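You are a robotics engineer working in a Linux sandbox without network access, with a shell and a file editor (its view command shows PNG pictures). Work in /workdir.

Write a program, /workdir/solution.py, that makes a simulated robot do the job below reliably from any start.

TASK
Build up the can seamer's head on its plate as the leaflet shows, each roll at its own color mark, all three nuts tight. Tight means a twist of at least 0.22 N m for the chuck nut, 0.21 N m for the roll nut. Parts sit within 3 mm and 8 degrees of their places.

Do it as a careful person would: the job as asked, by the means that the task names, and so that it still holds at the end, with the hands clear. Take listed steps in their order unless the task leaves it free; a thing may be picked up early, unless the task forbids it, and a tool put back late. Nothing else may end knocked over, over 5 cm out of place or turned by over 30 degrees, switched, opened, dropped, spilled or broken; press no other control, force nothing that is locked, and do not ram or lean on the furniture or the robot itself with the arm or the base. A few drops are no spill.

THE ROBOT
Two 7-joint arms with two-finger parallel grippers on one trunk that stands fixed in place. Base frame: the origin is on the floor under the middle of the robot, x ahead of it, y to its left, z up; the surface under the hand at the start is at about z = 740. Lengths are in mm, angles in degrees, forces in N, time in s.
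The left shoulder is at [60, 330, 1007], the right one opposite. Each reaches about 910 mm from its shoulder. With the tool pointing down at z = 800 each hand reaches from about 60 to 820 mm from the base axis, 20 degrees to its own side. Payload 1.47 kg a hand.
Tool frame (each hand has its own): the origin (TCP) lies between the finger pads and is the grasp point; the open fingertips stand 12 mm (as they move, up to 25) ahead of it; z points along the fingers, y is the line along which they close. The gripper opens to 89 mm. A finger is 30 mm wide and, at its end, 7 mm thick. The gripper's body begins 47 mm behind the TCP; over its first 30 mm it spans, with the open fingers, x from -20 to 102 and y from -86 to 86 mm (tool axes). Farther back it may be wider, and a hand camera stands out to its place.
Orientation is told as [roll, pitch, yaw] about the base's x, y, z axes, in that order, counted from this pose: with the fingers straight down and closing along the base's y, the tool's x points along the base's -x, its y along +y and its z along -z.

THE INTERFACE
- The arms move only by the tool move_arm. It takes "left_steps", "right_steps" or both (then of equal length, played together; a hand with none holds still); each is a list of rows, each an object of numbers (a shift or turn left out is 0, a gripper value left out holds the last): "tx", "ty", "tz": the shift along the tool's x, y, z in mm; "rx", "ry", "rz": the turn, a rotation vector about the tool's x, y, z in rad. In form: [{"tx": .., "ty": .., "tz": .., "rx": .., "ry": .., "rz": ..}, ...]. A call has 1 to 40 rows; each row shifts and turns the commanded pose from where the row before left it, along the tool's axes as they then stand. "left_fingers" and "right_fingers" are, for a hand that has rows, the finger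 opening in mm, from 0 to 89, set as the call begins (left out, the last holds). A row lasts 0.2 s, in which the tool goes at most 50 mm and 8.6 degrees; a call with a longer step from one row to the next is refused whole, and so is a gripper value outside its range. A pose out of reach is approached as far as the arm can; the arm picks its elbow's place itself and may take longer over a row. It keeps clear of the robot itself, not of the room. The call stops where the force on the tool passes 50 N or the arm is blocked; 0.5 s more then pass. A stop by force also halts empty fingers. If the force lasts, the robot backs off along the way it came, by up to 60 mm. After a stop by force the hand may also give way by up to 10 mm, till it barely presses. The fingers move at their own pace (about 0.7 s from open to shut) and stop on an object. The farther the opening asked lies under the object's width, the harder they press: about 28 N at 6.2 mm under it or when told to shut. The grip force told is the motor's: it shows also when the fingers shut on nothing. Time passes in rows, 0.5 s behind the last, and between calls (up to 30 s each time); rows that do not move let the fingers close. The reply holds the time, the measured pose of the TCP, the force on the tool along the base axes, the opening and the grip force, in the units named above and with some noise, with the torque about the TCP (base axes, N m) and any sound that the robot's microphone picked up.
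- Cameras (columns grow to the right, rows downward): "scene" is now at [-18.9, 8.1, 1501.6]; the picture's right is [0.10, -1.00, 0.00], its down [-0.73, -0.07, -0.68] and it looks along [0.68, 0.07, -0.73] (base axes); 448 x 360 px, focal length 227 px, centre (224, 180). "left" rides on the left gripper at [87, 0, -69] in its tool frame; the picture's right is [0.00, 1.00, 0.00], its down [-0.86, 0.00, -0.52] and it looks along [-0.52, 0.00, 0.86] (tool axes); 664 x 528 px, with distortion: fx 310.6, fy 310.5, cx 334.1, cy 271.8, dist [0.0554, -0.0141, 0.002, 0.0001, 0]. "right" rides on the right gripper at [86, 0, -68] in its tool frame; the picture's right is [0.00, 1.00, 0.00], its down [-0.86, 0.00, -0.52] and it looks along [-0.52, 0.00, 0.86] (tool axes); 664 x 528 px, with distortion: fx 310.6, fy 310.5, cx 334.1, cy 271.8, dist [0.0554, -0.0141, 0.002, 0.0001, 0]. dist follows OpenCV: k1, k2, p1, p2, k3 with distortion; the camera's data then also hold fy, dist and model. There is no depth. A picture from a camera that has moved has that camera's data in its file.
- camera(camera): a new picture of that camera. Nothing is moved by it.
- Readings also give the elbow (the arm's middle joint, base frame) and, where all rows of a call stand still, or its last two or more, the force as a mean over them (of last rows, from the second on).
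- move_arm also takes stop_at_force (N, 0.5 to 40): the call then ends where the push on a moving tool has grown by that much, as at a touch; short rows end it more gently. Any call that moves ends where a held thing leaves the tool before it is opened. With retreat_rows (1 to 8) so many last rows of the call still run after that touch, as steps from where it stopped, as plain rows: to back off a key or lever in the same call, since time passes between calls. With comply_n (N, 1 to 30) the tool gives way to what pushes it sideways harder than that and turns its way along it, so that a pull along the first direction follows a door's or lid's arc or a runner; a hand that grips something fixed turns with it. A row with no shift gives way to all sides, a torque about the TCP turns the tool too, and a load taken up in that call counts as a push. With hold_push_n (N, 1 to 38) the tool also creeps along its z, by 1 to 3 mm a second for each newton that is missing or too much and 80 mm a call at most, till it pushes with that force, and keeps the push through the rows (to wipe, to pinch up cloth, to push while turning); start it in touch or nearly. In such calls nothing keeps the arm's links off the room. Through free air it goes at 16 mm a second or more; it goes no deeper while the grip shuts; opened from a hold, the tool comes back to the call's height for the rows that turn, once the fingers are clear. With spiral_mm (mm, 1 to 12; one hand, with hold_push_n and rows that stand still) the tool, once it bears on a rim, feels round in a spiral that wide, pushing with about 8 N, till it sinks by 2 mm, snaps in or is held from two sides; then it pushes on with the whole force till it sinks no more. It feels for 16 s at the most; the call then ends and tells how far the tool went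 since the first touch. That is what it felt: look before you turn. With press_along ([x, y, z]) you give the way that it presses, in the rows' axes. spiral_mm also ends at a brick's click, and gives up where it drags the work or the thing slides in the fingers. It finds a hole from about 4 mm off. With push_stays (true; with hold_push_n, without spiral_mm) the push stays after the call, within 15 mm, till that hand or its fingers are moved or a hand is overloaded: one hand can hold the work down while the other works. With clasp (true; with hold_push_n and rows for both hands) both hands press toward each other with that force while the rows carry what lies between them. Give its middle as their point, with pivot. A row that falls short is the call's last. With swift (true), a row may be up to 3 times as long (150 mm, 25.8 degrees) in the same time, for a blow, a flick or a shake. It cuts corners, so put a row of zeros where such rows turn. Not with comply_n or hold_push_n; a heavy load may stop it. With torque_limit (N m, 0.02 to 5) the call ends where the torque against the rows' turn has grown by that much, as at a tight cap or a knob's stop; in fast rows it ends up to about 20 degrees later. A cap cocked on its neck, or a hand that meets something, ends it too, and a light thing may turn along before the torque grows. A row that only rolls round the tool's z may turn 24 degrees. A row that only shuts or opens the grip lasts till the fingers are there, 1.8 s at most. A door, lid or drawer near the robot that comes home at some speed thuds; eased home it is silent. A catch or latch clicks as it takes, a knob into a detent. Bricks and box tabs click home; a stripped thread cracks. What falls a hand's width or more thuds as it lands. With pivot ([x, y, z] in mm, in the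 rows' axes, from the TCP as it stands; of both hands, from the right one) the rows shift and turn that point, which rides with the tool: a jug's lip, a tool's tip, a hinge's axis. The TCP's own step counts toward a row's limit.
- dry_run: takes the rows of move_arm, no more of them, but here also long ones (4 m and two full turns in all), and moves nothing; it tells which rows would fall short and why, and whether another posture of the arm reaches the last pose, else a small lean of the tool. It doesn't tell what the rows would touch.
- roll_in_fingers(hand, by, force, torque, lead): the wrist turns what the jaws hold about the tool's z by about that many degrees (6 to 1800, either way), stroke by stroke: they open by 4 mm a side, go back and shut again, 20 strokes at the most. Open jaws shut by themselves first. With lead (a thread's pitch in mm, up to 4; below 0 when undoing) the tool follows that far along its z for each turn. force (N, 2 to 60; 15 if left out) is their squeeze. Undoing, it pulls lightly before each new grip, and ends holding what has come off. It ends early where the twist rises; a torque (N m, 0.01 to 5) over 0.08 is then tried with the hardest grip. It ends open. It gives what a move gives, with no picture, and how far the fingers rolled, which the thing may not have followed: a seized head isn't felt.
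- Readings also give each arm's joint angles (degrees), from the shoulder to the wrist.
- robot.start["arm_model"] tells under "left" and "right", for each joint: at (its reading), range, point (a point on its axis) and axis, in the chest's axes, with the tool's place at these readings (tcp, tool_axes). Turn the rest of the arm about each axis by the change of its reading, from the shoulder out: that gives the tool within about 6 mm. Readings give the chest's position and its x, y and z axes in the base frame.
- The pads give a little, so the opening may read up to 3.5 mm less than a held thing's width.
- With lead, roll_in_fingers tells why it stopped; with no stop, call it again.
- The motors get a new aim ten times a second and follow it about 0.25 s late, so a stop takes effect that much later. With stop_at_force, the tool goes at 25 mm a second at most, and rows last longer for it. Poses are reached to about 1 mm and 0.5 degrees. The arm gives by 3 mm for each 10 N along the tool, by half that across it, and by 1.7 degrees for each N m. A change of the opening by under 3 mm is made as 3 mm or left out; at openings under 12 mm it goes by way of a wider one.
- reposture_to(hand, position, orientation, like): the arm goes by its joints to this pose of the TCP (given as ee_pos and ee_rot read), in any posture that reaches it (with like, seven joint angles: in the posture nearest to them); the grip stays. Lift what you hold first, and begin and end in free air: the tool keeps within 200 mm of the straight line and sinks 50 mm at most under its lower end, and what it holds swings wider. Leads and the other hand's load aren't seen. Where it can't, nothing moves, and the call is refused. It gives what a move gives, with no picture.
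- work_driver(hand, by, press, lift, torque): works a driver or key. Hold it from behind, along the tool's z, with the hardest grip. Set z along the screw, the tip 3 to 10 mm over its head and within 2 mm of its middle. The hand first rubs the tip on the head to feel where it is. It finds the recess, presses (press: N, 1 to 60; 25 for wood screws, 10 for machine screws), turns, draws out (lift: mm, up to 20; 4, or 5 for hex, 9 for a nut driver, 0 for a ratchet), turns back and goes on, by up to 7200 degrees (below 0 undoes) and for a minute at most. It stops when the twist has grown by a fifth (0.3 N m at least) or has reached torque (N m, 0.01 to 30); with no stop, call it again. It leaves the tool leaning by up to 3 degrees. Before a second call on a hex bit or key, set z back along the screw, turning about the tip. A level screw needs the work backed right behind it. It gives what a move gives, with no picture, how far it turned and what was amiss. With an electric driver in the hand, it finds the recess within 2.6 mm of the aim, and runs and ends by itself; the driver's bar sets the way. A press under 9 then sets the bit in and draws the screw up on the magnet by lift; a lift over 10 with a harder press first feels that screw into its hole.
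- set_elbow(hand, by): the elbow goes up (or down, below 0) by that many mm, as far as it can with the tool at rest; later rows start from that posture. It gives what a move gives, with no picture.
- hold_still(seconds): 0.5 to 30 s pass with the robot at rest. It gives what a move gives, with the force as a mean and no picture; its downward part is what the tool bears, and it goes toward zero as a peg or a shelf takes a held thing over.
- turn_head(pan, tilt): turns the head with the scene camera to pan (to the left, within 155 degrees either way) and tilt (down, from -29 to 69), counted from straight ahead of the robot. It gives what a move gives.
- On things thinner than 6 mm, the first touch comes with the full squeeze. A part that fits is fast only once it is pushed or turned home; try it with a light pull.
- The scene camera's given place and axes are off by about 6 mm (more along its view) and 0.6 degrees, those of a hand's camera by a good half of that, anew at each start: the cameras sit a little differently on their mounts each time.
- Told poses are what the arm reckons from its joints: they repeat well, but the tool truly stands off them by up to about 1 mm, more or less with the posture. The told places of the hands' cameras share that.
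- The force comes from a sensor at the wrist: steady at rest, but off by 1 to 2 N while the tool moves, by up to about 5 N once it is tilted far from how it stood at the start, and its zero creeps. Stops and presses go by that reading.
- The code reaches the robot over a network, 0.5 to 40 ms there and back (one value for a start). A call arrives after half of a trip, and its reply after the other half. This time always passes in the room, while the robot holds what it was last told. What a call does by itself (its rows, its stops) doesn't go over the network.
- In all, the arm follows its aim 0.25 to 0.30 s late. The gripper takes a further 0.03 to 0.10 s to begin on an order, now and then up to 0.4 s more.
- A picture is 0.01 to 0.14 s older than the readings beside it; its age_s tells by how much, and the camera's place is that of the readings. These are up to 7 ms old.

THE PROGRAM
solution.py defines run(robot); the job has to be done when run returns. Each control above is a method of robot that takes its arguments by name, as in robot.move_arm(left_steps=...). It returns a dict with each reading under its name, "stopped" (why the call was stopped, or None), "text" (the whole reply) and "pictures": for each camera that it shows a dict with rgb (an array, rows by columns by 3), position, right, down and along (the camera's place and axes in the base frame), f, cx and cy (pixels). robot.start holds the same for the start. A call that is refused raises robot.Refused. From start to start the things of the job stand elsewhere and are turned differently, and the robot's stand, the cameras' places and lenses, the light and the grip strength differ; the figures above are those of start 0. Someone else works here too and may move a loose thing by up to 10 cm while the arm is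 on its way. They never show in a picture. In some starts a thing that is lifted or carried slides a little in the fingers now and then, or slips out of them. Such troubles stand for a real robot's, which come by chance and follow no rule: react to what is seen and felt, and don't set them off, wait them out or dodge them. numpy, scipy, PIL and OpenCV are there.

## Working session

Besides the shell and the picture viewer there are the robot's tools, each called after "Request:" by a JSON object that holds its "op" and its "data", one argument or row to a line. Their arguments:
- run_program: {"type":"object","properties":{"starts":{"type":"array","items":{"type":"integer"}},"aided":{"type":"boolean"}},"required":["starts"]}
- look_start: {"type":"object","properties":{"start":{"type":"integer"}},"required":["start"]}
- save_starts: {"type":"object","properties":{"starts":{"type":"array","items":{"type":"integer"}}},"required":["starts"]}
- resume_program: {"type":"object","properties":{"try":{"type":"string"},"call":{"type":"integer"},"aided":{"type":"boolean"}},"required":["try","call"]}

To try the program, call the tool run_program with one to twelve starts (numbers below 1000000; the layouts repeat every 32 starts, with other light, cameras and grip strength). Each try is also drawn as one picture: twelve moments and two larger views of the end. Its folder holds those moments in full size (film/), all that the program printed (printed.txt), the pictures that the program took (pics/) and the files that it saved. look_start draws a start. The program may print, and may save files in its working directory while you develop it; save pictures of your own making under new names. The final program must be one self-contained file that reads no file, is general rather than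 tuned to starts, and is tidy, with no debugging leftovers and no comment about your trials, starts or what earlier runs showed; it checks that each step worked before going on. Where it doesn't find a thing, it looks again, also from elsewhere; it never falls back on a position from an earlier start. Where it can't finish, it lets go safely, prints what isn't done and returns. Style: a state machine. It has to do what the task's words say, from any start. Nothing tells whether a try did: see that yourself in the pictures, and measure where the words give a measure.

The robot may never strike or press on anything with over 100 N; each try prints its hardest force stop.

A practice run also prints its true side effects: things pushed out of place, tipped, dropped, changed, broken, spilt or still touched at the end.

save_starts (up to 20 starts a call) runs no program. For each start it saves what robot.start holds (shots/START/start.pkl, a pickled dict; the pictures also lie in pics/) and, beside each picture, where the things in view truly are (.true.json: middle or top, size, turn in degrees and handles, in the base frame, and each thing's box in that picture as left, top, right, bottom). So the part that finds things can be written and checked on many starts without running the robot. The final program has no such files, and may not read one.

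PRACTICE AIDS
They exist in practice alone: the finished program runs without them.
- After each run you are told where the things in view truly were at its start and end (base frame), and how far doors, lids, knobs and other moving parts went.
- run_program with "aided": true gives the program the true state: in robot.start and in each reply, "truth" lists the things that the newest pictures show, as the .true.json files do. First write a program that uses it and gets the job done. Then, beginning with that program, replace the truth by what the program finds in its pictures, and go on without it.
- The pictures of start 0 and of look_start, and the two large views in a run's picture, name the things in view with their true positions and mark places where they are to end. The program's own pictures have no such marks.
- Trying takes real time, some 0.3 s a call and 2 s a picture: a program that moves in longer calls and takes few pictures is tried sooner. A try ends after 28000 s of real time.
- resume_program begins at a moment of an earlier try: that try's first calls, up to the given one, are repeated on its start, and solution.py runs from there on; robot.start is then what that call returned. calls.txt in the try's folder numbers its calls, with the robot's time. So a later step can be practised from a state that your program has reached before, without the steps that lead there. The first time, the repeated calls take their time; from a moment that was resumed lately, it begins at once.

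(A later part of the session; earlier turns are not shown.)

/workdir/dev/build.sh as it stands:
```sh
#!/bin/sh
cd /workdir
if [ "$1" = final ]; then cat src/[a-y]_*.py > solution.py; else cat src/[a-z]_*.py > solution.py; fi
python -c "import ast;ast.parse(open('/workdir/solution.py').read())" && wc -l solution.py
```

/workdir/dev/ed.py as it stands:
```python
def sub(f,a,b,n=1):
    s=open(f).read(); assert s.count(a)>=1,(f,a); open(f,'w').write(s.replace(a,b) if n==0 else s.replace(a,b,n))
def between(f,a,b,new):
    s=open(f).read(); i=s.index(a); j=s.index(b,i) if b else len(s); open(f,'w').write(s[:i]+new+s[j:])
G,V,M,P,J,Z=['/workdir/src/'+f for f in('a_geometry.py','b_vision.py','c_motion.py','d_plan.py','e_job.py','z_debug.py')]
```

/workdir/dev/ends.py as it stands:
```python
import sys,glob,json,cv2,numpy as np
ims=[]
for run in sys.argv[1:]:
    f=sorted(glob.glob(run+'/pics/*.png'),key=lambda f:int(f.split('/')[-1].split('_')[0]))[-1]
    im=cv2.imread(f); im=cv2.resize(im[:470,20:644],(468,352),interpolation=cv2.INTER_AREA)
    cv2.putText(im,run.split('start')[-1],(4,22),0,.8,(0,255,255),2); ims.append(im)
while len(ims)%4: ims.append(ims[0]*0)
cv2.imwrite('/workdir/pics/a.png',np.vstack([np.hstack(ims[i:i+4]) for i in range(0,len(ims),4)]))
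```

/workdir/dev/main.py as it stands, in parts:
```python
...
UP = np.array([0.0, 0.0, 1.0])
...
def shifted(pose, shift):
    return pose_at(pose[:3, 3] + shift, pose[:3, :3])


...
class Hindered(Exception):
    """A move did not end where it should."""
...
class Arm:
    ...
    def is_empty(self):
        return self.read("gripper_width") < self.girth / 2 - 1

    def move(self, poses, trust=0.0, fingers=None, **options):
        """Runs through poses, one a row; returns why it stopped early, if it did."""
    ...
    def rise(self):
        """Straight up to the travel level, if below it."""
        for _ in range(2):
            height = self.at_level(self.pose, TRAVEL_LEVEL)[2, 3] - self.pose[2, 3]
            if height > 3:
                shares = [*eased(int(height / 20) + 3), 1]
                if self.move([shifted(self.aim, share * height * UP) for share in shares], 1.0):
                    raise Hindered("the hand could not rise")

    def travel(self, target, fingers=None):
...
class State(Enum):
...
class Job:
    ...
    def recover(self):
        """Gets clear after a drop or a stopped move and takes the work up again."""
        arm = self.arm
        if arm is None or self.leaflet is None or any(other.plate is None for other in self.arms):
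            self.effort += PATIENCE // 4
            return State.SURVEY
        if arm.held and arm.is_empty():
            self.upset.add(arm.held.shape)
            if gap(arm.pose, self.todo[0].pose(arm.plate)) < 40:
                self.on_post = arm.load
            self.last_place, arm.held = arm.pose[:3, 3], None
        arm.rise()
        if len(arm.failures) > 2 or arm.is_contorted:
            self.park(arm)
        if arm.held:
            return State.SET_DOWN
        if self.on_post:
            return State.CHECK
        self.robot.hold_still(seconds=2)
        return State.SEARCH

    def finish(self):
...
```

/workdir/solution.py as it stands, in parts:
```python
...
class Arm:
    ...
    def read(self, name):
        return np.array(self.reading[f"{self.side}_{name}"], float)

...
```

```bash
cd /workdir; dev/build.sh final; cp -r src /tmp/src_v8; awk 'length>120' solution.py | wc -l; grep -n -i "start [0-9]\|trial\|debug\|truth\|pickle\|open(" solution.py; python - <<'E'
import ast,re,collections
s=open('/workdir/solution.py').read(); t=ast.parse(s)
names=set()
for n in ast.walk(t):
    if isinstance(n,(ast.FunctionDef,ast.ClassDef)): names.add(n.name)
    if isinstance(n,ast.Name) and isinstance(n.ctx,ast.Store): names.add(n.id)
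    if isinstance(n,ast.alias): names.add(n.asname or n.name)
c=collections.Counter(re.findall(r'\w+',s))
print([n for n in names if c[n]<2])
E
grep -n "#" solution.py | grep -v "# --" | cut -c1-150; ls runs | sed 's/.*start//' | sort -n | uniq | tr '\n' ' '
```

```text
1662 solution.py
0
['finish', 'fit', 'tighten', 'approach', 'check', 'search', 'recover', 'pick', 'choose']
160:    period: float = 0.0   # turn after which it fits again; 0 for a round thing
161:    girth: float = 0.0    # width where the fingers take it when it stands upright
162:    tips: float = 2.0     # height of the fingertips over its foot in that grip
163:    rests: tuple = ()     # tilts about its x axis, other than upright, at which it can lie
164:    handle: Solid = None  # where the fingers take it then
165:    two_faced: bool = False   # looks much the same either way up
189:    astray: bool = False   # may rest on something other than the table
373:    # The lens blurs in linear light, so only there is an edge steepest at its true place.
551:        # Bright metal mirrors the table in its walls, so only the faces count.
701:        # It may have slid down the pads, or along them in any way and swung between them.
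761:TRAVEL_LEVEL = PLATE_TOP + 72   # above everything that can stand on the plate
762:LOOK_LEVEL = TABLE + 72         # above everything that can stand on the table
763:WRIST = [0, 0, -247]            # in the tool frame
764:WRIST_RANGE = 148.0             # either way from the camera facing away from the shoulder
806:        self.height_error = 0.0    # of the told poses
808:        self.plate = None          # the plate's pose as this arm finds it
809:        self.held = None           # the part in the fingers, posed in the tool frame
810:        self.girth = 0.0           # its width there
811:        self.failures = []         # tool poses that were tried in vain
973:PITCHES = range(-35, 81, 5)   # below these the camera would meet the table, above them the wrist
974:APPROACH_PLAY = (14, 7)   # how much wider than a part the fingers come down: roomy, narrow
984:    ledge: float         # the lowest edge on which it can catch
986:    pitch: float = 0.0   # of a nut's thread
987:    twist: float = 0.0   # at which a nut is tight, in N m
1009:    tool: np.ndarray = None   # in the part's frame
1013:    doubt: float = 4.0        # how much narrower the part may turn out
1061:    # An arm is steadiest when the fingers close along its length.
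1085:    # From a small tilt it falls upright; from its side it takes one more turn.
1183:TIGHTEN_TO = 0.30      # N m, as far as the grip allows
1184:TWIST_DOUBT = 0.025    # N m, of the wrist's reading
1185:SEATED = 3.0           # how far above its seat a part may seem to be
1186:PATIENCE = 70          # states that one step may pass through
1210:        self.arm = None            # the one at work; the other is parked
1213:        self.loose = []            # parts believed to lie about
1214:        self.upset = set()         # shapes of the parts that may have fallen over
1215:        self.phantoms = []         # parts that were not there on a closer look
1217:        self.on_post = None        # the present step's part, once it has been let go there
1218:        self.last_place = None     # where the part that is wanted was last known to be
1219:        self.twist = None          # that the present nut has borne, once it has been turned
1382:        # Where no proper grip fits, a rough one may; else a neighbour has to make room.
1479:                tool = self.grip.part.pose @ self.grip.tool   # back to where it came from
1577:            # Only a nut that is the wrong way up slides past its thread.
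0 1 2 3 4 5 6 7 8 9 10 11 12 13 14 15 16 17 18 19 20 21 22 23 24 25 26 27 33 34 35 36 37 38 39 40 41 42 43 44 45 46 47 48 49 50 51 52 53 54 55 56 57 58 59 64 66 67 68 69 70 71 72 73 75 76 77 78 79 80 81 82 83 84 85 96 97 98 99 100 101 102 103 104 105 106 107 108 109 110 128 129 130 131 132 133 134 135 136 137 138 139 140 141 142 143 160 161 162 163 164 165 166 167 
```

Request:
{"op": "run_program", "data": {
  "starts": [28,29,30,31,200,203,206,209,212,215,218,225],
  "aided": false
}}

```text
start 28: the program ran to its end; ended at 1089 s after 321 calls; force stops 0; side effects: none; picture: runs/026_start28/film.png
truly, at the start (base frame, mm): chuck spacer middle [572.0, 303.0, 749.0], turned -40.0 degrees; seaming chuck middle [530.0, -19.0, 748.0], turned -117.0 degrees; roll arm middle [437.0, 124.0, 770.0], turned -117.0 degrees; bronze bushing middle [758.0, 208.0, 751.0], turned 164.0 degrees; gold seaming roll middle [636.0, -66.0, 748.0], turned 40.0 degrees; thrust collar middle [406.0, 293.0, 744.0], turned -81.0 degrees; roll arm middle [749.0, -301.0, 770.0], turned 68.0 degrees; bronze bushing middle [821.0, -149.0, 751.0], turned 75.0 degrees; blue seaming roll middle [667.0, 249.0, 748.0], turned -113.0 degrees; thrust collar middle [748.0, 44.0, 744.0], turned 116.0 degrees; chuck nut middle [548.0, -155.0, 748.0], turned -94.0 degrees; roll nut middle [492.0, 234.0, 747.0], turned 26.0 degrees; roll nut middle [678.0, -160.0, 747.0], turned -3.0 degrees
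truly, at the end (base frame, mm): chuck spacer middle [640.0, 110.0, 793.0], turned -60.0 degrees; seaming chuck middle [640.0, 110.0, 811.0], turned -88.0 degrees; roll arm middle [640.0, 168.0, 814.0], turned -91.0 degrees; gold seaming roll middle [639.0, 168.0, 811.0], turned 0.0 degrees; thrust collar middle [640.0, 168.0, 825.0], turned -82.0 degrees; roll arm middle [640.0, 52.0, 814.0], turned -91.0 degrees; blue seaming roll middle [639.0, 53.0, 811.0], turned -104.0 degrees; thrust collar middle [640.0, 51.0, 825.0], turned 116.0 degrees; chuck nut middle [640.0, 110.0, 828.0], turned -89.0 degrees; roll nut middle [640.0, 168.0, 836.0], turned 14.0 degrees; roll nut middle [640.0, 52.0, 836.0], turned -4.0 degrees
The chuck nut is tight: it bore 0.36 N m.
The roll nut is tight: it bore 0.33 N m.
The roll nut is tight: it bore 0.38 N m.
The head is built up and its three nuts are tight.

start 29: the program ran to its end; ended at 1043 s after 302 calls; force stops 0; side effects: none; picture: runs/026_start29/film.png
truly, at the start (base frame, mm): chuck spacer middle [551.0, 291.0, 749.0], turned -93.0 degrees; seaming chuck middle [476.0, 0.0, 748.0], turned -15.0 degrees; roll arm middle [721.0, 424.0, 770.0], turned -97.0 degrees; bronze bushing middle [479.0, 158.0, 751.0], turned 20.0 degrees; gold seaming roll middle [671.0, -223.0, 748.0], turned 148.0 degrees; thrust collar middle [572.0, 217.0, 744.0], turned -44.0 degrees; roll arm middle [608.0, -122.0, 770.0], turned -167.0 degrees; bronze bushing middle [522.0, -193.0, 751.0], turned -62.0 degrees; blue seaming roll middle [639.0, 254.0, 748.0], turned -7.0 degrees; thrust collar middle [744.0, 18.0, 744.0], turned 174.0 degrees; chuck nut middle [443.0, -73.0, 748.0], turned 122.0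 degrees; roll nut middle [560.0, 365.0, 747.0], turned -177.0 degrees; roll nut middle [602.0, -244.0, 747.0], turned 15.0 degrees
truly, at the end (base frame, mm): seaming chuck middle [640.0, 60.0, 811.0], turned 0.0 degrees; roll arm middle [640.0, 118.0, 814.0], turned -91.0 degrees; gold seaming roll middle [640.0, 118.0, 811.0], turned -173.0 degrees; thrust collar middle [640.0, 118.0, 825.0], turned -45.0 degrees; roll arm middle [640.0, 2.0, 814.0], turned -91.0 degrees; blue seaming roll middle [641.0, 2.0, 811.0], turned -59.0 degrees; thrust collar middle [640.0, 2.0, 825.0], turned 163.0 degrees; chuck nut middle [640.0, 60.0, 828.0], turned 125.0 degrees; roll nut middle [640.0, 118.0, 836.0], turned 151.0 degrees; roll nut middle [640.0, 2.0, 836.0], turned 22.0 degrees
The chuck nut is tight: it bore 0.38 N m.
The roll nut is tight: it bore 0.30 N m.
The roll nut is tight: it bore 0.35 N m.
The head is built up and its three nuts are tight.

start 30: the program ran to its end; ended at 1123 s after 332 calls; force stops 0; side effects: none; picture: runs/026_start30/film.png
truly, at the start (base frame, mm): chuck spacer middle [565.0, 402.0, 749.0], turned 5.0 degrees; seaming chuck middle [775.0, -100.0, 748.0], turned 87.0 degrees; roll arm middle [438.0, 245.0, 770.0], turned -137.0 degrees; bronze bushing middle [723.0, 293.0, 751.0], turned 123.0 degrees; gold seaming roll middle [635.0, -199.0, 748.0], turned 57.0 degrees; thrust collar middle [503.0, 111.0, 744.0], turned 152.0 degrees; roll arm middle [510.0, 35.0, 770.0], turned 118.0 degrees; bronze bushing middle [753.0, -39.0, 751.0], turned -52.0 degrees; blue seaming roll middle [743.0, 96.0, 748.0], turned 46.0 degrees; thrust collar middle [496.0, -325.0, 744.0], turned -77.0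 degrees; chuck nut middle [447.0, -129.0, 748.0], turned -45.0 degrees; roll nut middle [705.0, 194.0, 747.0], turned 118.0 degrees; roll nut middle [742.0, -344.0, 747.0], turned -108.0 degrees
truly, at the end (base frame, mm): seaming chuck middle [640.0, 10.0, 811.0], turned 92.0 degrees; roll arm middle [640.0, -48.0, 814.0], turned -91.0 degrees; gold seaming roll middle [639.0, 68.0, 811.0], turned 105.0 degrees; thrust collar middle [640.0, 68.0, 825.0], turned 172.0 degrees; roll arm middle [640.0, 68.0, 814.0], turned -91.0 degrees; blue seaming roll middle [640.0, -49.0, 811.0], turned 13.0 degrees; thrust collar middle [639.0, -48.0, 825.0], turned -47.0 degrees; chuck nut middle [640.0, 10.0, 828.0], turned -41.0 degrees; roll nut middle [640.0, 68.0, 836.0], turned 100.0 degrees
The chuck nut is tight: it bore 0.37 N m.
PICK: the blue roll slipped out
The roll nut is tight: it bore 0.34 N m.
The roll nut is tight: it bore 0.31 N m.
The head is built up and its three nuts are tight.

start 31: the program ran to its end; ended at 1210 s after 399 calls; force stops 0; side effects: none; picture: runs/026_start31/film.png
truly, at the start (base frame, mm): chuck spacer middle [754.0, 433.0, 749.0], turned 24.0 degrees; seaming chuck middle [709.0, -253.0, 748.0], turned 136.0 degrees; roll arm middle [540.0, 249.0, 770.0], turned 115.0 degrees; bronze bushing middle [635.0, 346.0, 751.0], turned -21.0 degrees; gold seaming roll middle [767.0, -154.0, 748.0], turned -78.0 degrees; thrust collar middle [623.0, 467.0, 744.0], turned 119.0 degrees; roll arm middle [695.0, 209.0, 770.0], turned 82.0 degrees; bronze bushing middle [583.0, 125.0, 751.0], turned -86.0 degrees; blue seaming roll middle [778.0, 324.0, 748.0], turned 165.0 degrees; thrust collar middle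 [774.0, -55.0, 744.0], turned -130.0 degrees; chuck nut middle [568.0, -213.0, 748.0], turned -65.0 degrees; roll nut middle [523.0, 313.0, 747.0], turned -90.0 degrees; roll nut middle [587.0, -307.0, 747.0], turned 124.0 degrees
truly, at the end (base frame, mm): chuck spacer middle [690.0, 60.0, 793.0], turned -6.0 degrees; seaming chuck middle [690.0, 60.0, 811.0], turned 180.0 degrees; roll arm middle [690.0, 2.0, 814.0], turned -91.0 degrees; gold seaming roll middle [690.0, 118.0, 811.0], turned -89.0 degrees; thrust collar middle [690.0, 118.0, 825.0], turned 104.0 degrees; roll arm middle [690.0, 118.0, 814.0], turned -91.0 degrees; blue seaming roll middle [690.0, 2.0, 811.0], turned 104.0 degrees; thrust collar middle [689.0, 2.0, 825.0], turned -92.0 degrees; chuck nut middle [690.0, 60.0, 828.0], turned -60.0 degrees; roll nut middle [690.0, 118.0, 836.0], turned -122.0 degrees; roll nut middle [690.0, 2.0, 836.0], turned 143.0 degrees
The chuck nut is tight: it bore 0.31 N m.
PICK: the fingers missed the thrust collar
The roll nut is tight: it bore 0.29 N m.
The roll nut is tight: it bore 0.28 N m.
The head is built up and its three nuts are tight.

start 200: the program ran to its end; ended at 1433 s after 417 calls; force stops 0; side effects: none; picture: runs/026_start200/film.png
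truly, at the start (base frame, mm): chuck spacer middle [664.0, -81.0, 749.0], turned 173.0 degrees; seaming chuck middle [472.0, 116.0, 748.0], turned -72.0 degrees; roll arm middle [580.0, 217.0, 770.0], turned -59.0 degrees; bronze bushing middle [702.0, 225.0, 751.0], turned -44.0 degrees; gold seaming roll middle [738.0, -182.0, 748.0], turned 110.0 degrees; thrust collar middle [641.0, 442.0, 744.0], turned -129.0 degrees; roll arm middle [811.0, -334.0, 770.0], turned 91.0 degrees; bronze bushing middle [683.0, -370.0, 751.0], turned -140.0 degrees; blue seaming roll middle [762.0, 302.0, 748.0], turned 165.0 degrees; thrust collar middle [496.0, -258.0, 744.0], turned -17.0 degrees; chuck nut middle [624.0, -159.0, 748.0], turned 79.0 degrees; roll nut middle [576.0, 309.0, 747.0], turned -42.0 degrees; roll nut middle [665.0, -264.0, 747.0], turned -162.0 degrees
truly, at the end (base frame, mm): seaming chuck middle [640.0, 59.0, 811.0], turned -90.0 degrees; roll arm middle [640.0, 118.0, 814.0], turned -91.0 degrees; gold seaming roll middle [639.0, 118.0, 811.0], turned 154.0 degrees; thrust collar middle [640.0, 118.0, 825.0], turned -158.0 degrees; roll arm middle [640.0, 2.0, 814.0], turned -91.0 degrees; blue seaming roll middle [640.0, 2.0, 811.0], turned 104.0 degrees; thrust collar middle [640.0, 2.0, 825.0], turned 3.0 degrees; chuck nut middle [640.0, 60.0, 828.0], turned 55.0 degrees; roll nut middle [640.0, 118.0, 836.0], turned -75.0 degrees
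PICK: the hand could not rise
SET_DOWN: the seaming chuck slipped out
PICK: the chuck nut slipped out
The chuck nut is tight: it bore 0.34 N m.
The roll nut is tight: it bore 0.31 N m.
The roll nut is tight: it bore 0.34 N m.
The head is built up and its three nuts are tight.

start 203: the program ran to its end; ended at 1113 s after 327 calls; force stops 0; side effects: none; picture: runs/026_start203/film.png
truly, at the start (base frame, mm): chuck spacer middle [491.0, 142.0, 749.0], turned 42.0 degrees; seaming chuck middle [635.0, -28.0, 748.0], turned -27.0 degrees; roll arm middle [794.0, 403.0, 770.0], turned -111.0 degrees; bronze bushing middle [515.0, 276.0, 751.0], turned 28.0 degrees; gold seaming roll middle [766.0, -126.0, 748.0], turned -109.0 degrees; thrust collar middle [609.0, 399.0, 744.0], turned 153.0 degrees; roll arm middle [728.0, -26.0, 770.0], turned 172.0 degrees; bronze bushing middle [521.0, -12.0, 751.0], turned -137.0 degrees; blue seaming roll middle [716.0, 308.0, 748.0], turned 15.0 degrees; thrust collar middle [610.0, -126.0, 744.0], turned 20.0 degrees; chuck nut middle [506.0, -126.0, 748.0], turned -20.0 degrees; roll nut middle [605.0, 537.0, 747.0], turned -15.0 degrees; roll nut middle [688.0, -214.0, 747.0], turned 80.0 degrees
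truly, at the end (base frame, mm): chuck spacer middle [640.0, 110.0, 793.0], turned 57.0 degrees; seaming chuck middle [640.0, 110.0, 811.0], turned 1.0 degrees; roll arm middle [640.0, 168.0, 814.0], turned -91.0 degrees; gold seaming roll middle [639.0, 168.0, 811.0], turned -118.0 degrees; thrust collar middle [640.0, 168.0, 825.0], turned 132.0 degrees; roll arm middle [640.0, 52.0, 814.0], turned -91.0 degrees; blue seaming roll middle [640.0, 52.0, 811.0], turned -46.0 degrees; thrust collar middle [640.0, 52.0, 825.0], turned 41.0 degrees; chuck nut middle [640.0, 110.0, 828.0], turned -27.0 degrees; roll nut middle [640.0, 168.0, 836.0], turned -67.0 degrees; roll nut middle [640.0, 52.0, 836.0], turned 90.0 degrees
PICK: the fingers missed the chuck spacer
The chuck nut is tight: it bore 0.37 N m.
The roll nut is tight: it bore 0.32 N m.
The roll nut is tight: it bore 0.33 N m.
The head is built up and its three nuts are tight.

start 206: the program ran to its end; ended at 1066 s after 301 calls; force stops 0; side effects: none; picture: runs/026_start206/film.png
truly, at the start (base frame, mm): chuck spacer middle [476.0, 115.0, 749.0], turned -133.0 degrees; seaming chuck middle [596.0, -168.0, 748.0], turned 18.0 degrees; roll arm middle [773.0, -130.0, 770.0], turned -170.0 degrees; bronze bushing middle [744.0, 257.0, 751.0], turned -128.0 degrees; gold seaming roll middle [693.0, -254.0, 748.0], turned 177.0 degrees; thrust collar middle [575.0, 318.0, 744.0], turned 125.0 degrees; roll arm middle [565.0, -277.0, 770.0], turned -7.0 degrees; bronze bushing middle [624.0, 105.0, 751.0], turned 52.0 degrees; blue seaming roll middle [724.0, 149.0, 748.0], turned 110.0 degrees; thrust collar middle [764.0, -339.0, 744.0], turned 89.0 degrees; chuck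 nut middle [482.0, -127.0, 748.0], turned -120.0 degrees; roll nut middle [440.0, 220.0, 747.0], turned -96.0 degrees; roll nut middle [655.0, -427.0, 747.0], turned -63.0 degrees
truly, at the end (base frame, mm): chuck spacer middle [640.0, -40.0, 793.0], turned -153.0 degrees; seaming chuck middle [640.0, -40.0, 811.0], turned 89.0 degrees; roll arm middle [639.0, -98.0, 814.0], turned -91.0 degrees; gold seaming roll middle [640.0, 17.0, 811.0], turned -135.0 degrees; thrust collar middle [640.0, 18.0, 825.0], turned 94.0 degrees; roll arm middle [640.0, 18.0, 814.0], turned -91.0 degrees; blue seaming roll middle [640.0, -99.0, 811.0], turned 69.0 degrees; thrust collar middle [640.0, -99.0, 825.0], turned 109.0 degrees; chuck nut middle [640.0, -40.0, 828.0], turned -134.0 degrees; roll nut middle [639.0, -98.0, 836.0], turned -67.0 degrees; roll nut middle [640.0, 18.0, 836.0], turned -34.0 degrees
The chuck nut is tight: it bore 0.31 N m.
The roll nut is tight: it bore 0.31 N m.
The roll nut is tight: it bore 0.31 N m.
The head is built up and its three nuts are tight.

start 209: the program ran to its end; ended at 1063 s after 306 calls; force stops 0; side effects: none; picture: runs/026_start209/film.png
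truly, at the start (base frame, mm): chuck spacer middle [724.0, 122.0, 749.0], turned -102.0 degrees; seaming chuck middle [586.0, -232.0, 748.0], turned 97.0 degrees; roll arm middle [466.0, 334.0, 770.0], turned -168.0 degrees; bronze bushing middle [737.0, 370.0, 751.0], turned -121.0 degrees; gold seaming roll middle [605.0, -131.0, 748.0], turned 61.0 degrees; thrust collar middle [564.0, 123.0, 744.0], turned 103.0 degrees; roll arm middle [749.0, -116.0, 770.0], turned 125.0 degrees; bronze bushing middle [649.0, -300.0, 751.0], turned 96.0 degrees; blue seaming roll middle [648.0, 251.0, 748.0], turned 2.0 degrees; thrust collar middle [745.0, -349.0, 744.0], turned 81.0 degrees; chuck nut middle [475.0, -175.0, 748.0], turned -170.0 degrees; roll nut middle [552.0, 398.0, 747.0], turned 177.0 degrees; roll nut middle [679.0, -193.0, 747.0], turned 132.0 degrees
truly, at the end (base frame, mm): seaming chuck middle [640.0, 10.0, 811.0], turned 89.0 degrees; roll arm middle [640.0, 68.0, 814.0], turned -91.0 degrees; gold seaming roll middle [639.0, 68.0, 811.0], turned 50.0 degrees; thrust collar middle [639.0, 68.0, 825.0], turned 102.0 degrees; roll arm middle [640.0, -48.0, 814.0], turned -91.0 degrees; blue seaming roll middle [640.0, -48.0, 811.0], turned -48.0 degrees; thrust collar middle [640.0, -48.0, 825.0], turned 120.0 degrees; chuck nut middle [640.0, 10.0, 828.0], turned -176.0 degrees; roll nut middle [640.0, 68.0, 836.0], turned 135.0 degrees; roll nut middle [640.0, -48.0, 836.0], turned 131.0 degrees
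The chuck nut is tight: it bore 0.35 N m.
The roll nut is tight: it bore 0.34 N m.
The roll nut is tight: it bore 0.31 N m.
The head is built up and its three nuts are tight.

start 212: the program ran to its end; ended at 1232 s after 353 calls; force stops 0; side effects: none; picture: runs/026_start212/film.png
truly, at the start (base frame, mm): chuck spacer middle [523.0, -22.0, 749.0], turned -145.0 degrees; seaming chuck middle [749.0, 115.0, 748.0], turned 98.0 degrees; roll arm middle [471.0, 291.0, 770.0], turned -167.0 degrees; bronze bushing middle [756.0, 264.0, 751.0], turned 68.0 degrees; gold seaming roll middle [746.0, -133.0, 748.0], turned -117.0 degrees; thrust collar middle [785.0, 327.0, 744.0], turned -154.0 degrees; roll arm middle [663.0, -15.0, 770.0], turned 73.0 degrees; bronze bushing middle [495.0, 122.0, 751.0], turned 143.0 degrees; blue seaming roll middle [650.0, 248.0, 748.0], turned 79.0 degrees; thrust collar middle [774.0, 36.0, 744.0], turned -92.0 degrees; chuck nut middle [556.0, -201.0, 748.0], turned 8.0 degrees; roll nut middle [568.0, 257.0, 747.0], turned 73.0 degrees; roll nut middle [547.0, -283.0, 747.0], turned 78.0 degrees
truly, at the end (base frame, mm): chuck spacer middle [640.0, 110.0, 793.0], turned -125.0 degrees; seaming chuck middle [640.0, 110.0, 811.0], turned 89.0 degrees; roll arm middle [640.0, 168.0, 814.0], turned -91.0 degrees; gold seaming roll middle [639.0, 168.0, 811.0], turned -116.0 degrees; roll arm middle [640.0, 52.0, 814.0], turned -91.0 degrees; blue seaming roll middle [640.0, 51.0, 811.0], turned 69.0 degrees; thrust collar middle [640.0, 51.0, 825.0], turned -85.0 degrees; chuck nut middle [640.0, 110.0, 828.0], turned 0.0 degrees; roll nut middle [640.0, 52.0, 836.0], turned 97.0 degrees
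PICK: the seaming chuck slipped out
PICK: the chuck nut slipped out
The chuck nut is tight: it bore 0.31 N m.
The roll nut is tight: it bore 0.37 N m.
The roll nut is tight: it bore 0.35 N m.
The head is built up and its three nuts are tight.

start 215: the program ran to its end; ended at 1193 s after 351 calls; force stops 0; side effects: none; picture: runs/026_start215/film.png
truly, at the start (base frame, mm): chuck spacer middle [498.0, 117.0, 749.0], turned 3.0 degrees; seaming chuck middle [629.0, -313.0, 748.0], turned 110.0 degrees; roll arm middle [511.0, 428.0, 770.0], turned 20.0 degrees; bronze bushing middle [527.0, 299.0, 751.0], turned -125.0 degrees; gold seaming roll middle [741.0, -134.0, 748.0], turned -105.0 degrees; thrust collar middle [607.0, 318.0, 744.0], turned 27.0 degrees; roll arm middle [518.0, -64.0, 770.0], turned 12.0 degrees; bronze bushing middle [832.0, -148.0, 751.0], turned -134.0 degrees; blue seaming roll middle [700.0, 284.0, 748.0], turned -22.0 degrees; thrust collar middle [731.0, -16.0, 744.0], turned 113.0 degrees; chuck nut middle [637.0, -211.0, 748.0], turned 72.0 degrees; roll nut middle [621.0, 423.0, 747.0], turned -39.0 degrees; roll nut middle [712.0, -249.0, 747.0], turned -98.0 degrees
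truly, at the end (base frame, mm): chuck spacer middle [640.0, 110.0, 793.0], turned 14.0 degrees; seaming chuck middle [640.0, 109.0, 811.0], turned 180.0 degrees; roll arm middle [640.0, 168.0, 814.0], turned -91.0 degrees; gold seaming roll middle [640.0, 168.0, 811.0], turned -111.0 degrees; thrust collar middle [640.0, 167.0, 825.0], turned 15.0 degrees; roll arm middle [640.0, 52.0, 814.0], turned -91.0 degrees; blue seaming roll middle [640.0, 52.0, 811.0], turned -82.0 degrees; thrust collar middle [640.0, 52.0, 825.0], turned 123.0 degrees; chuck nut middle [640.0, 110.0, 828.0], turned 87.0 degrees; roll nut middle [640.0, 168.0, 836.0], turned -79.0 degrees; roll nut middle [640.0, 52.0, 836.0], turned -89.0 degrees
The chuck nut is tight: it bore 0.32 N m.
SET_DOWN: the gold roll slipped out
PICK: the fingers missed the gold roll
The roll nut is tight: it bore 0.32 N m.
The roll nut is tight: it bore 0.33 N m.
The head is built up and its three nuts are tight.

start 218: the program ran to its end; ended at 1138 s after 332 calls; force stops 0; side effects: none; picture: runs/026_start218/film.png
truly, at the start (base frame, mm): chuck spacer middle [579.0, 250.0, 749.0], turned 13.0 degrees; seaming chuck middle [440.0, -69.0, 748.0], turned 48.0 degrees; roll arm middle [751.0, 478.0, 770.0], turned 60.0 degrees; bronze bushing middle [467.0, 90.0, 751.0], turned -47.0 degrees; gold seaming roll middle [752.0, -101.0, 748.0], turned 101.0 degrees; thrust collar middle [654.0, 238.0, 744.0], turned -117.0 degrees; roll arm middle [534.0, -284.0, 770.0], turned 98.0 degrees; bronze bushing middle [682.0, -68.0, 751.0], turned -150.0 degrees; blue seaming roll middle [694.0, 326.0, 748.0], turned 35.0 degrees; thrust collar middle [532.0, 52.0, 744.0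], turned 86.0 degrees; chuck nut middle [623.0, -35.0, 748.0], turned -100.0 degrees; roll nut middle [469.0, 329.0, 747.0], turned -8.0 degrees; roll nut middle [803.0, -201.0, 747.0], turned -114.0 degrees
truly, at the end (base frame, mm): chuck spacer middle [640.0, 110.0, 793.0], turned 4.0 degrees; seaming chuck middle [640.0, 110.0, 811.0], turned 90.0 degrees; roll arm middle [640.0, 168.0, 814.0], turned -91.0 degrees; gold seaming roll middle [640.0, 168.0, 811.0], turned 100.0 degrees; thrust collar middle [640.0, 52.0, 825.0], turned -137.0 degrees; roll arm middle [640.0, 52.0, 814.0], turned -91.0 degrees; blue seaming roll middle [640.0, 53.0, 811.0], turned -25.0 degrees; thrust collar middle [640.0, 168.0, 825.0], turned 104.0 degrees; chuck nut middle [640.0, 110.0, 828.0], turned -110.0 degrees; roll nut middle [640.0, 168.0, 836.0], turned -40.0 degrees; roll nut middle [640.0, 52.0, 836.0], turned -85.0 degrees
The chuck nut is tight: it bore 0.31 N m.
The roll nut is tight: it bore 0.36 N m.
The roll nut is tight: it bore 0.38 N m.
The head is built up and its three nuts are tight.

start 225: the program ran to its end; ended at 1307 s after 381 calls; force stops 0; side effects: none; picture: runs/026_start225/film.png
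truly, at the start (base frame, mm): chuck spacer middle [747.0, 196.0, 749.0], turned 15.0 degrees; seaming chuck middle [577.0, -225.0, 748.0], turned 137.0 degrees; roll arm middle [552.0, -8.0, 770.0], turned 83.0 degrees; bronze bushing middle [759.0, 350.0, 751.0], turned -111.0 degrees; gold seaming roll middle [788.0, -156.0, 748.0], turned 96.0 degrees; thrust collar middle [623.0, 326.0, 744.0], turned 132.0 degrees; roll arm middle [548.0, 104.0, 770.0], turned 29.0 degrees; bronze bushing middle [790.0, -91.0, 751.0], turned -144.0 degrees; blue seaming roll middle [837.0, 317.0, 748.0], turned 164.0 degrees; thrust collar middle [694.0, -63.0, 744.0], turned 172.0 degrees; chuck nut middle [688.0, -150.0, 748.0], turned 169.0 degrees; roll nut middle [593.0, 443.0, 747.0], turned 145.0 degrees; roll nut middle [546.0, -136.0, 747.0], turned 176.0 degrees
truly, at the end (base frame, mm): chuck spacer middle [690.0, 60.0, 793.0], turned 5.0 degrees; seaming chuck middle [690.0, 60.0, 811.0], turned 180.0 degrees; roll arm middle [690.0, 2.0, 814.0], turned -91.0 degrees; gold seaming roll middle [690.0, 118.0, 811.0], turned 105.0 degrees; thrust collar middle [690.0, 118.0, 825.0], turned 122.0 degrees; roll arm middle [690.0, 118.0, 814.0], turned -91.0 degrees; blue seaming roll middle [691.0, 2.0, 811.0], turned 94.0 degrees; thrust collar middle [690.0, 2.0, 825.0], turned 152.0 degrees; chuck nut middle [690.0, 60.0, 828.0], turned 151.0 degrees; roll nut middle [690.0, 118.0, 836.0], turned 104.0 degrees; roll nut middle [690.0, 2.0, 836.0], turned 174.0 degrees
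PICK: the chuck nut slipped out
The chuck nut is tight: it bore 0.32 N m.
PICK: the bushing slipped out
The roll nut is tight: it bore 0.31 N m.
The roll nut is tight: it bore 0.31 N m.
The head is built up and its three nuts are tight.
```

```bash
cd /workdir; python dev/ends.py runs/026_start{28,29,30,31,200,203,206,209,212,215,218,225}; ls runs/026_start200; ls runs/026_start200/film; sed -n 30,70p runs/026_start200/calls.txt | cut -c1-260
```

```text
calls.txt
film
film.png
pics
printed.txt
solution.py
00_0s.png
01_39s.png
02_65s.png
03_135s.png
04_177s.png
05_293s.png
06_380s.png
07_529s.png
08_733s.png
09_1012s.png
10_1257s.png
11_1433s.png
30 61.0 s camera
31 64.9 s move_arm
32 64.9 s camera
33 68.8 s move_arm
34 68.8 s camera
35 72.8 s move_arm
36 75.2 s move_arm
37 80.2 s move_arm
38 82.1 s move_arm
39 86.7 s move_arm
40 86.7 s camera
41 89.1 s move_arm
42 89.1 s camera
43 119.4 s move_arm
44 119.4 s camera
45 122.3 s move_arm
46 126.5 s move_arm
47 128.0 s move_arm
48 130.4 s move_arm
49 132.8 s move_arm
50 132.8 s camera
51 135.4 s move_arm
52 142.2 s move_arm
53 143.5 s move_arm
54 145.5 s move_arm
55 146.7 s move_arm
56 146.7 s camera
57 151.5 s move_arm
58 158.1 s move_arm
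59 158.1 s camera
60 162.0 s move_arm
61 166.4 s move_arm
62 167.9 s move_arm
63 169.9 s move_arm
64 177.3 s move_arm
65 179.8 s hold_still
66 181.8 s move_arm
67 181.8 s camera
68 188.4 s move_arm
69 188.4 s camera
70 197.6 s move_arm
```

View /workdir/pics/a.png

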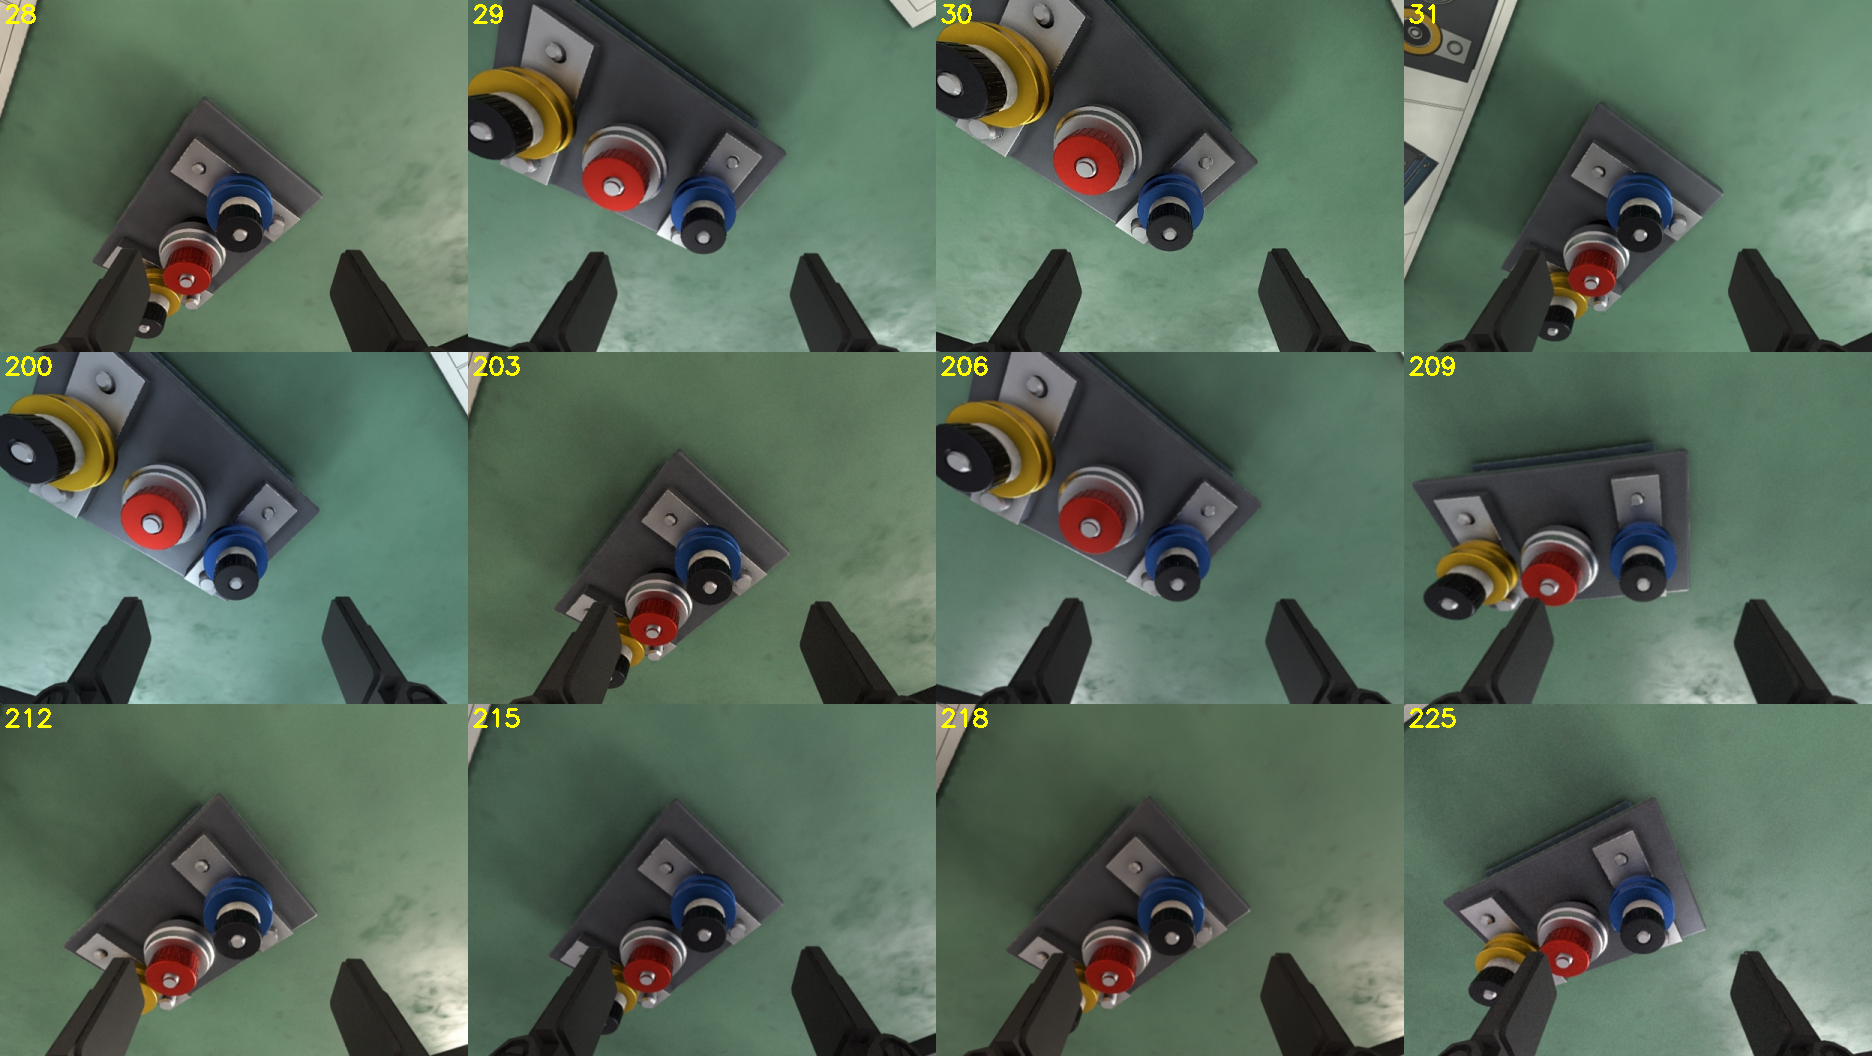

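View /workdir/runs/026_start212/film.png

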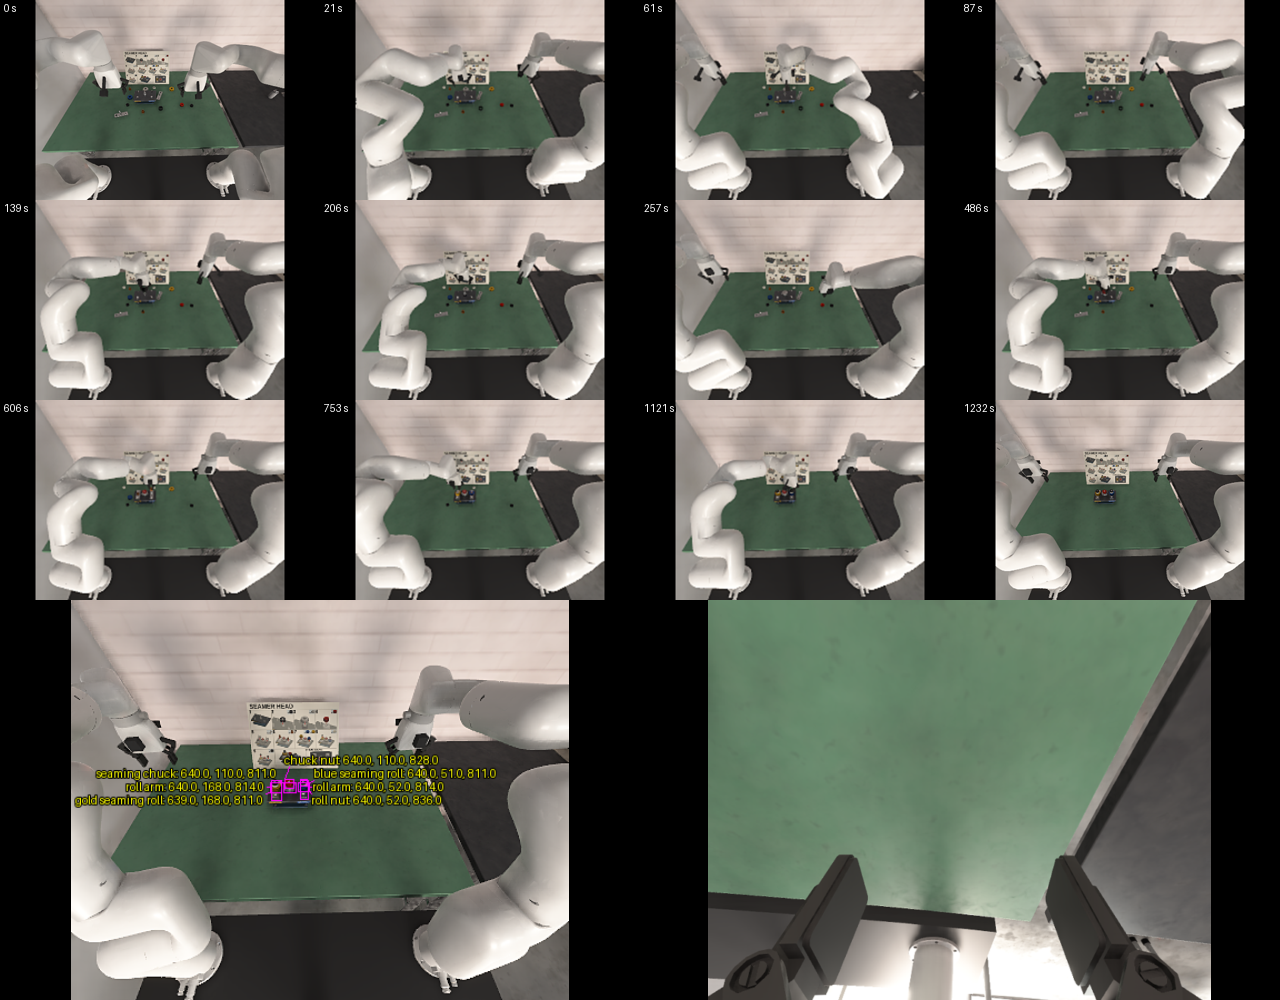

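```bash
cd /workdir; cp solution.py /tmp/solution_final.py; cmp solution.py runs/026_start200/solution.py && echo same; cat > solution.py <<'E'
def run(robot):
    print(robot.start["text"][:1500]); print("STOPPED:", robot.start["stopped"])
    r = robot.hold_still(seconds=1)
    print(r["left_gripper_width"], r["right_gripper_width"])
E
```

```text
same
```

Request:
{"op": "resume_program", "data": {
  "try": "026_start200",
  "call": 63,
  "aided": false
}}

```text
start 200: the program ran to its end; ended at 171 s after 1 calls; force stops 0; side effects: none; picture: runs/027_start200/film.png
truly, at the start (base frame, mm): chuck spacer middle [664.0, -81.0, 749.0], turned 173.0 degrees; seaming chuck middle [472.0, 116.0, 748.0], turned -72.0 degrees; roll arm middle [580.0, 217.0, 770.0], turned -59.0 degrees; bronze bushing middle [702.0, 225.0, 751.0], turned -44.0 degrees; gold seaming roll middle [738.0, -182.0, 748.0], turned 110.0 degrees; thrust collar middle [641.0, 442.0, 744.0], turned -129.0 degrees; roll arm middle [811.0, -334.0, 770.0], turned 91.0 degrees; bronze bushing middle [683.0, -370.0, 751.0], turned -140.0 degrees; blue seaming roll middle [762.0, 302.0, 748.0], turned 165.0 degrees; thrust collar middle [496.0, -258.0, 744.0], turned -17.0 degrees; chuck nut middle [624.0, -159.0, 748.0], turned 79.0 degrees; roll nut middle [576.0, 309.0, 747.0], turned -42.0 degrees; roll nut middle [665.0, -264.0, 747.0], turned -162.0 degrees
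truly, at the end (base frame, mm): chuck spacer middle [641.0, 60.0, 793.0], turned -178.0 degrees; seaming chuck middle [473.0, 113.0, 748.0], turned -64.0 degrees; roll arm middle [580.0, 217.0, 770.0], turned -59.0 degrees; bronze bushing middle [702.0, 225.0, 751.0], turned -44.0 degrees; gold seaming roll middle [738.0, -182.0, 748.0], turned 110.0 degrees; thrust collar middle [641.0, 442.0, 744.0], turned -129.0 degrees; roll arm middle [811.0, -334.0, 770.0], turned 91.0 degrees; bronze bushing middle [683.0, -370.0, 751.0], turned -140.0 degrees; blue seaming roll middle [762.0, 302.0, 748.0], turned 165.0 degrees; thrust collar middle [496.0, -258.0, 744.0], turned -17.0 degrees; chuck nut middle [624.0, -159.0, 748.0], turned 79.0 degrees; roll nut middle [576.0, 309.0, 747.0], turned -42.0 degrees; roll nut middle [665.0, -264.0, 747.0], turned -162.0 degrees
clock: 169.9
left_ee_pos: [470.6, 116.8, 881.7]
left_ee_rot: [0.0, 0.1, 162.4]
left_wrist_force: [0.1, 0.0, 0.0]
left_wrist_torque: [0.01, 0.04, 0.0]
left_gripper_width: 25.5
left_grasp_force: 2.7
left_joint angles: [40.4, 4.9, -13.1, 126.2, 1.4, 48.9, 8.8]
left_elbow: [126.1, 290.1, 1295.0]
right_ee_pos: [589.7, -360.5, 999.3]
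right_ee_rot: [-0.2, 0.0, -147.1]
right_wrist_force: [0.4, 0.1, -0.3]
right_wrist_torque: [-0.03, 0.06, 0.0]
right_gripper_width: 88.8
right_grasp_force: 0.0
right_joint angles: [9.0, 11.0, -13.6, 98.3, 2.9, 71.1, -38.2]
right_elbow: [167.1, -326.0, 1284.9]
left joints allow a turn about the tool's z of: [180.0, -160.0]
chest position: [-0.1, -0.0, 1007.0]
chest axes: [[1.0, 0.0, 0.0], [0.0, 1.0, 0.0], [0.0, 0.0, 1.0]]
head pan, tilt: [5.4, 51.4]
stopped in row 9 (left hand): the held thing left the tool; the commanded pose is now the measured one
STOPPED: stopped in row 9 (left hand): the held thing left the tool; the commanded pose is now the measured one
0.0 88.8
```

```bash
cd /workdir; cp /tmp/solution_final.py solution.py; cd dev; cat > e51.py <<'E'
from ed import *
sub(J,'''        if arm.held and arm.is_empty():
            self.upset.add(arm.held.shape)
''','''        arm.reading = self.robot.hold_still(seconds=2)   # till empty fingers have shut and what fell lies still
        if arm.held and arm.is_empty():
            self.upset.add(arm.held.shape)
''')
sub(J,'''        if self.on_post:
            return State.CHECK
        self.robot.hold_still(seconds=2)
        return State.SEARCH
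''','''        return State.CHECK if self.on_post else State.SEARCH
''')
sub(M,'''                if self.move([shifted(self.aim, share * height * UP) for share in shares], 1.0):
                    raise Hindered("the hand could not rise")
''','''                if stopped := self.move([shifted(self.aim, share * height * UP) for share in shares], 1.0):
                    raise Hindered(stopped)
''')
E
python e51.py; ./build.sh final; cd ..; diff /tmp/solution_final.py solution.py; awk 'length>120' solution.py | wc -l; cp -r src /tmp/src_v9
python - <<'E'
import glob,cv2,numpy as np
rows=[]
for s in (212,218):
    fs=sorted(glob.glob(f'/workdir/runs/026_start{s}/pics/*.png'),key=lambda f:int(f.split('/')[-1].split('_')[0]))
    rows.append(np.hstack([cv2.resize(cv2.imread(f)[:470,20:644],(468,352),interpolation=cv2.INTER_AREA) for f in fs[-8:-4]]))
cv2.imwrite('/workdir/pics/a.png',np.vstack(rows))
E
```

```text
1660 solution.py
931,932c931,932
<                 if self.move([shifted(self.aim, share * height * UP) for share in shares], 1.0):
<                     raise Hindered("the hand could not rise")
---
>                 if stopped := self.move([shifted(self.aim, share * height * UP) for share in shares], 1.0):
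>                     raise Hindered(stopped)
1636a1637
>         arm.reading = self.robot.hold_still(seconds=2)   # till empty fingers have shut and what fell lies still
1647,1650c1648
<         if self.on_post:
<             return State.CHECK
<         self.robot.hold_still(seconds=2)
<         return State.SEARCH
---
>         return State.CHECK if self.on_post else State.SEARCH
0
```

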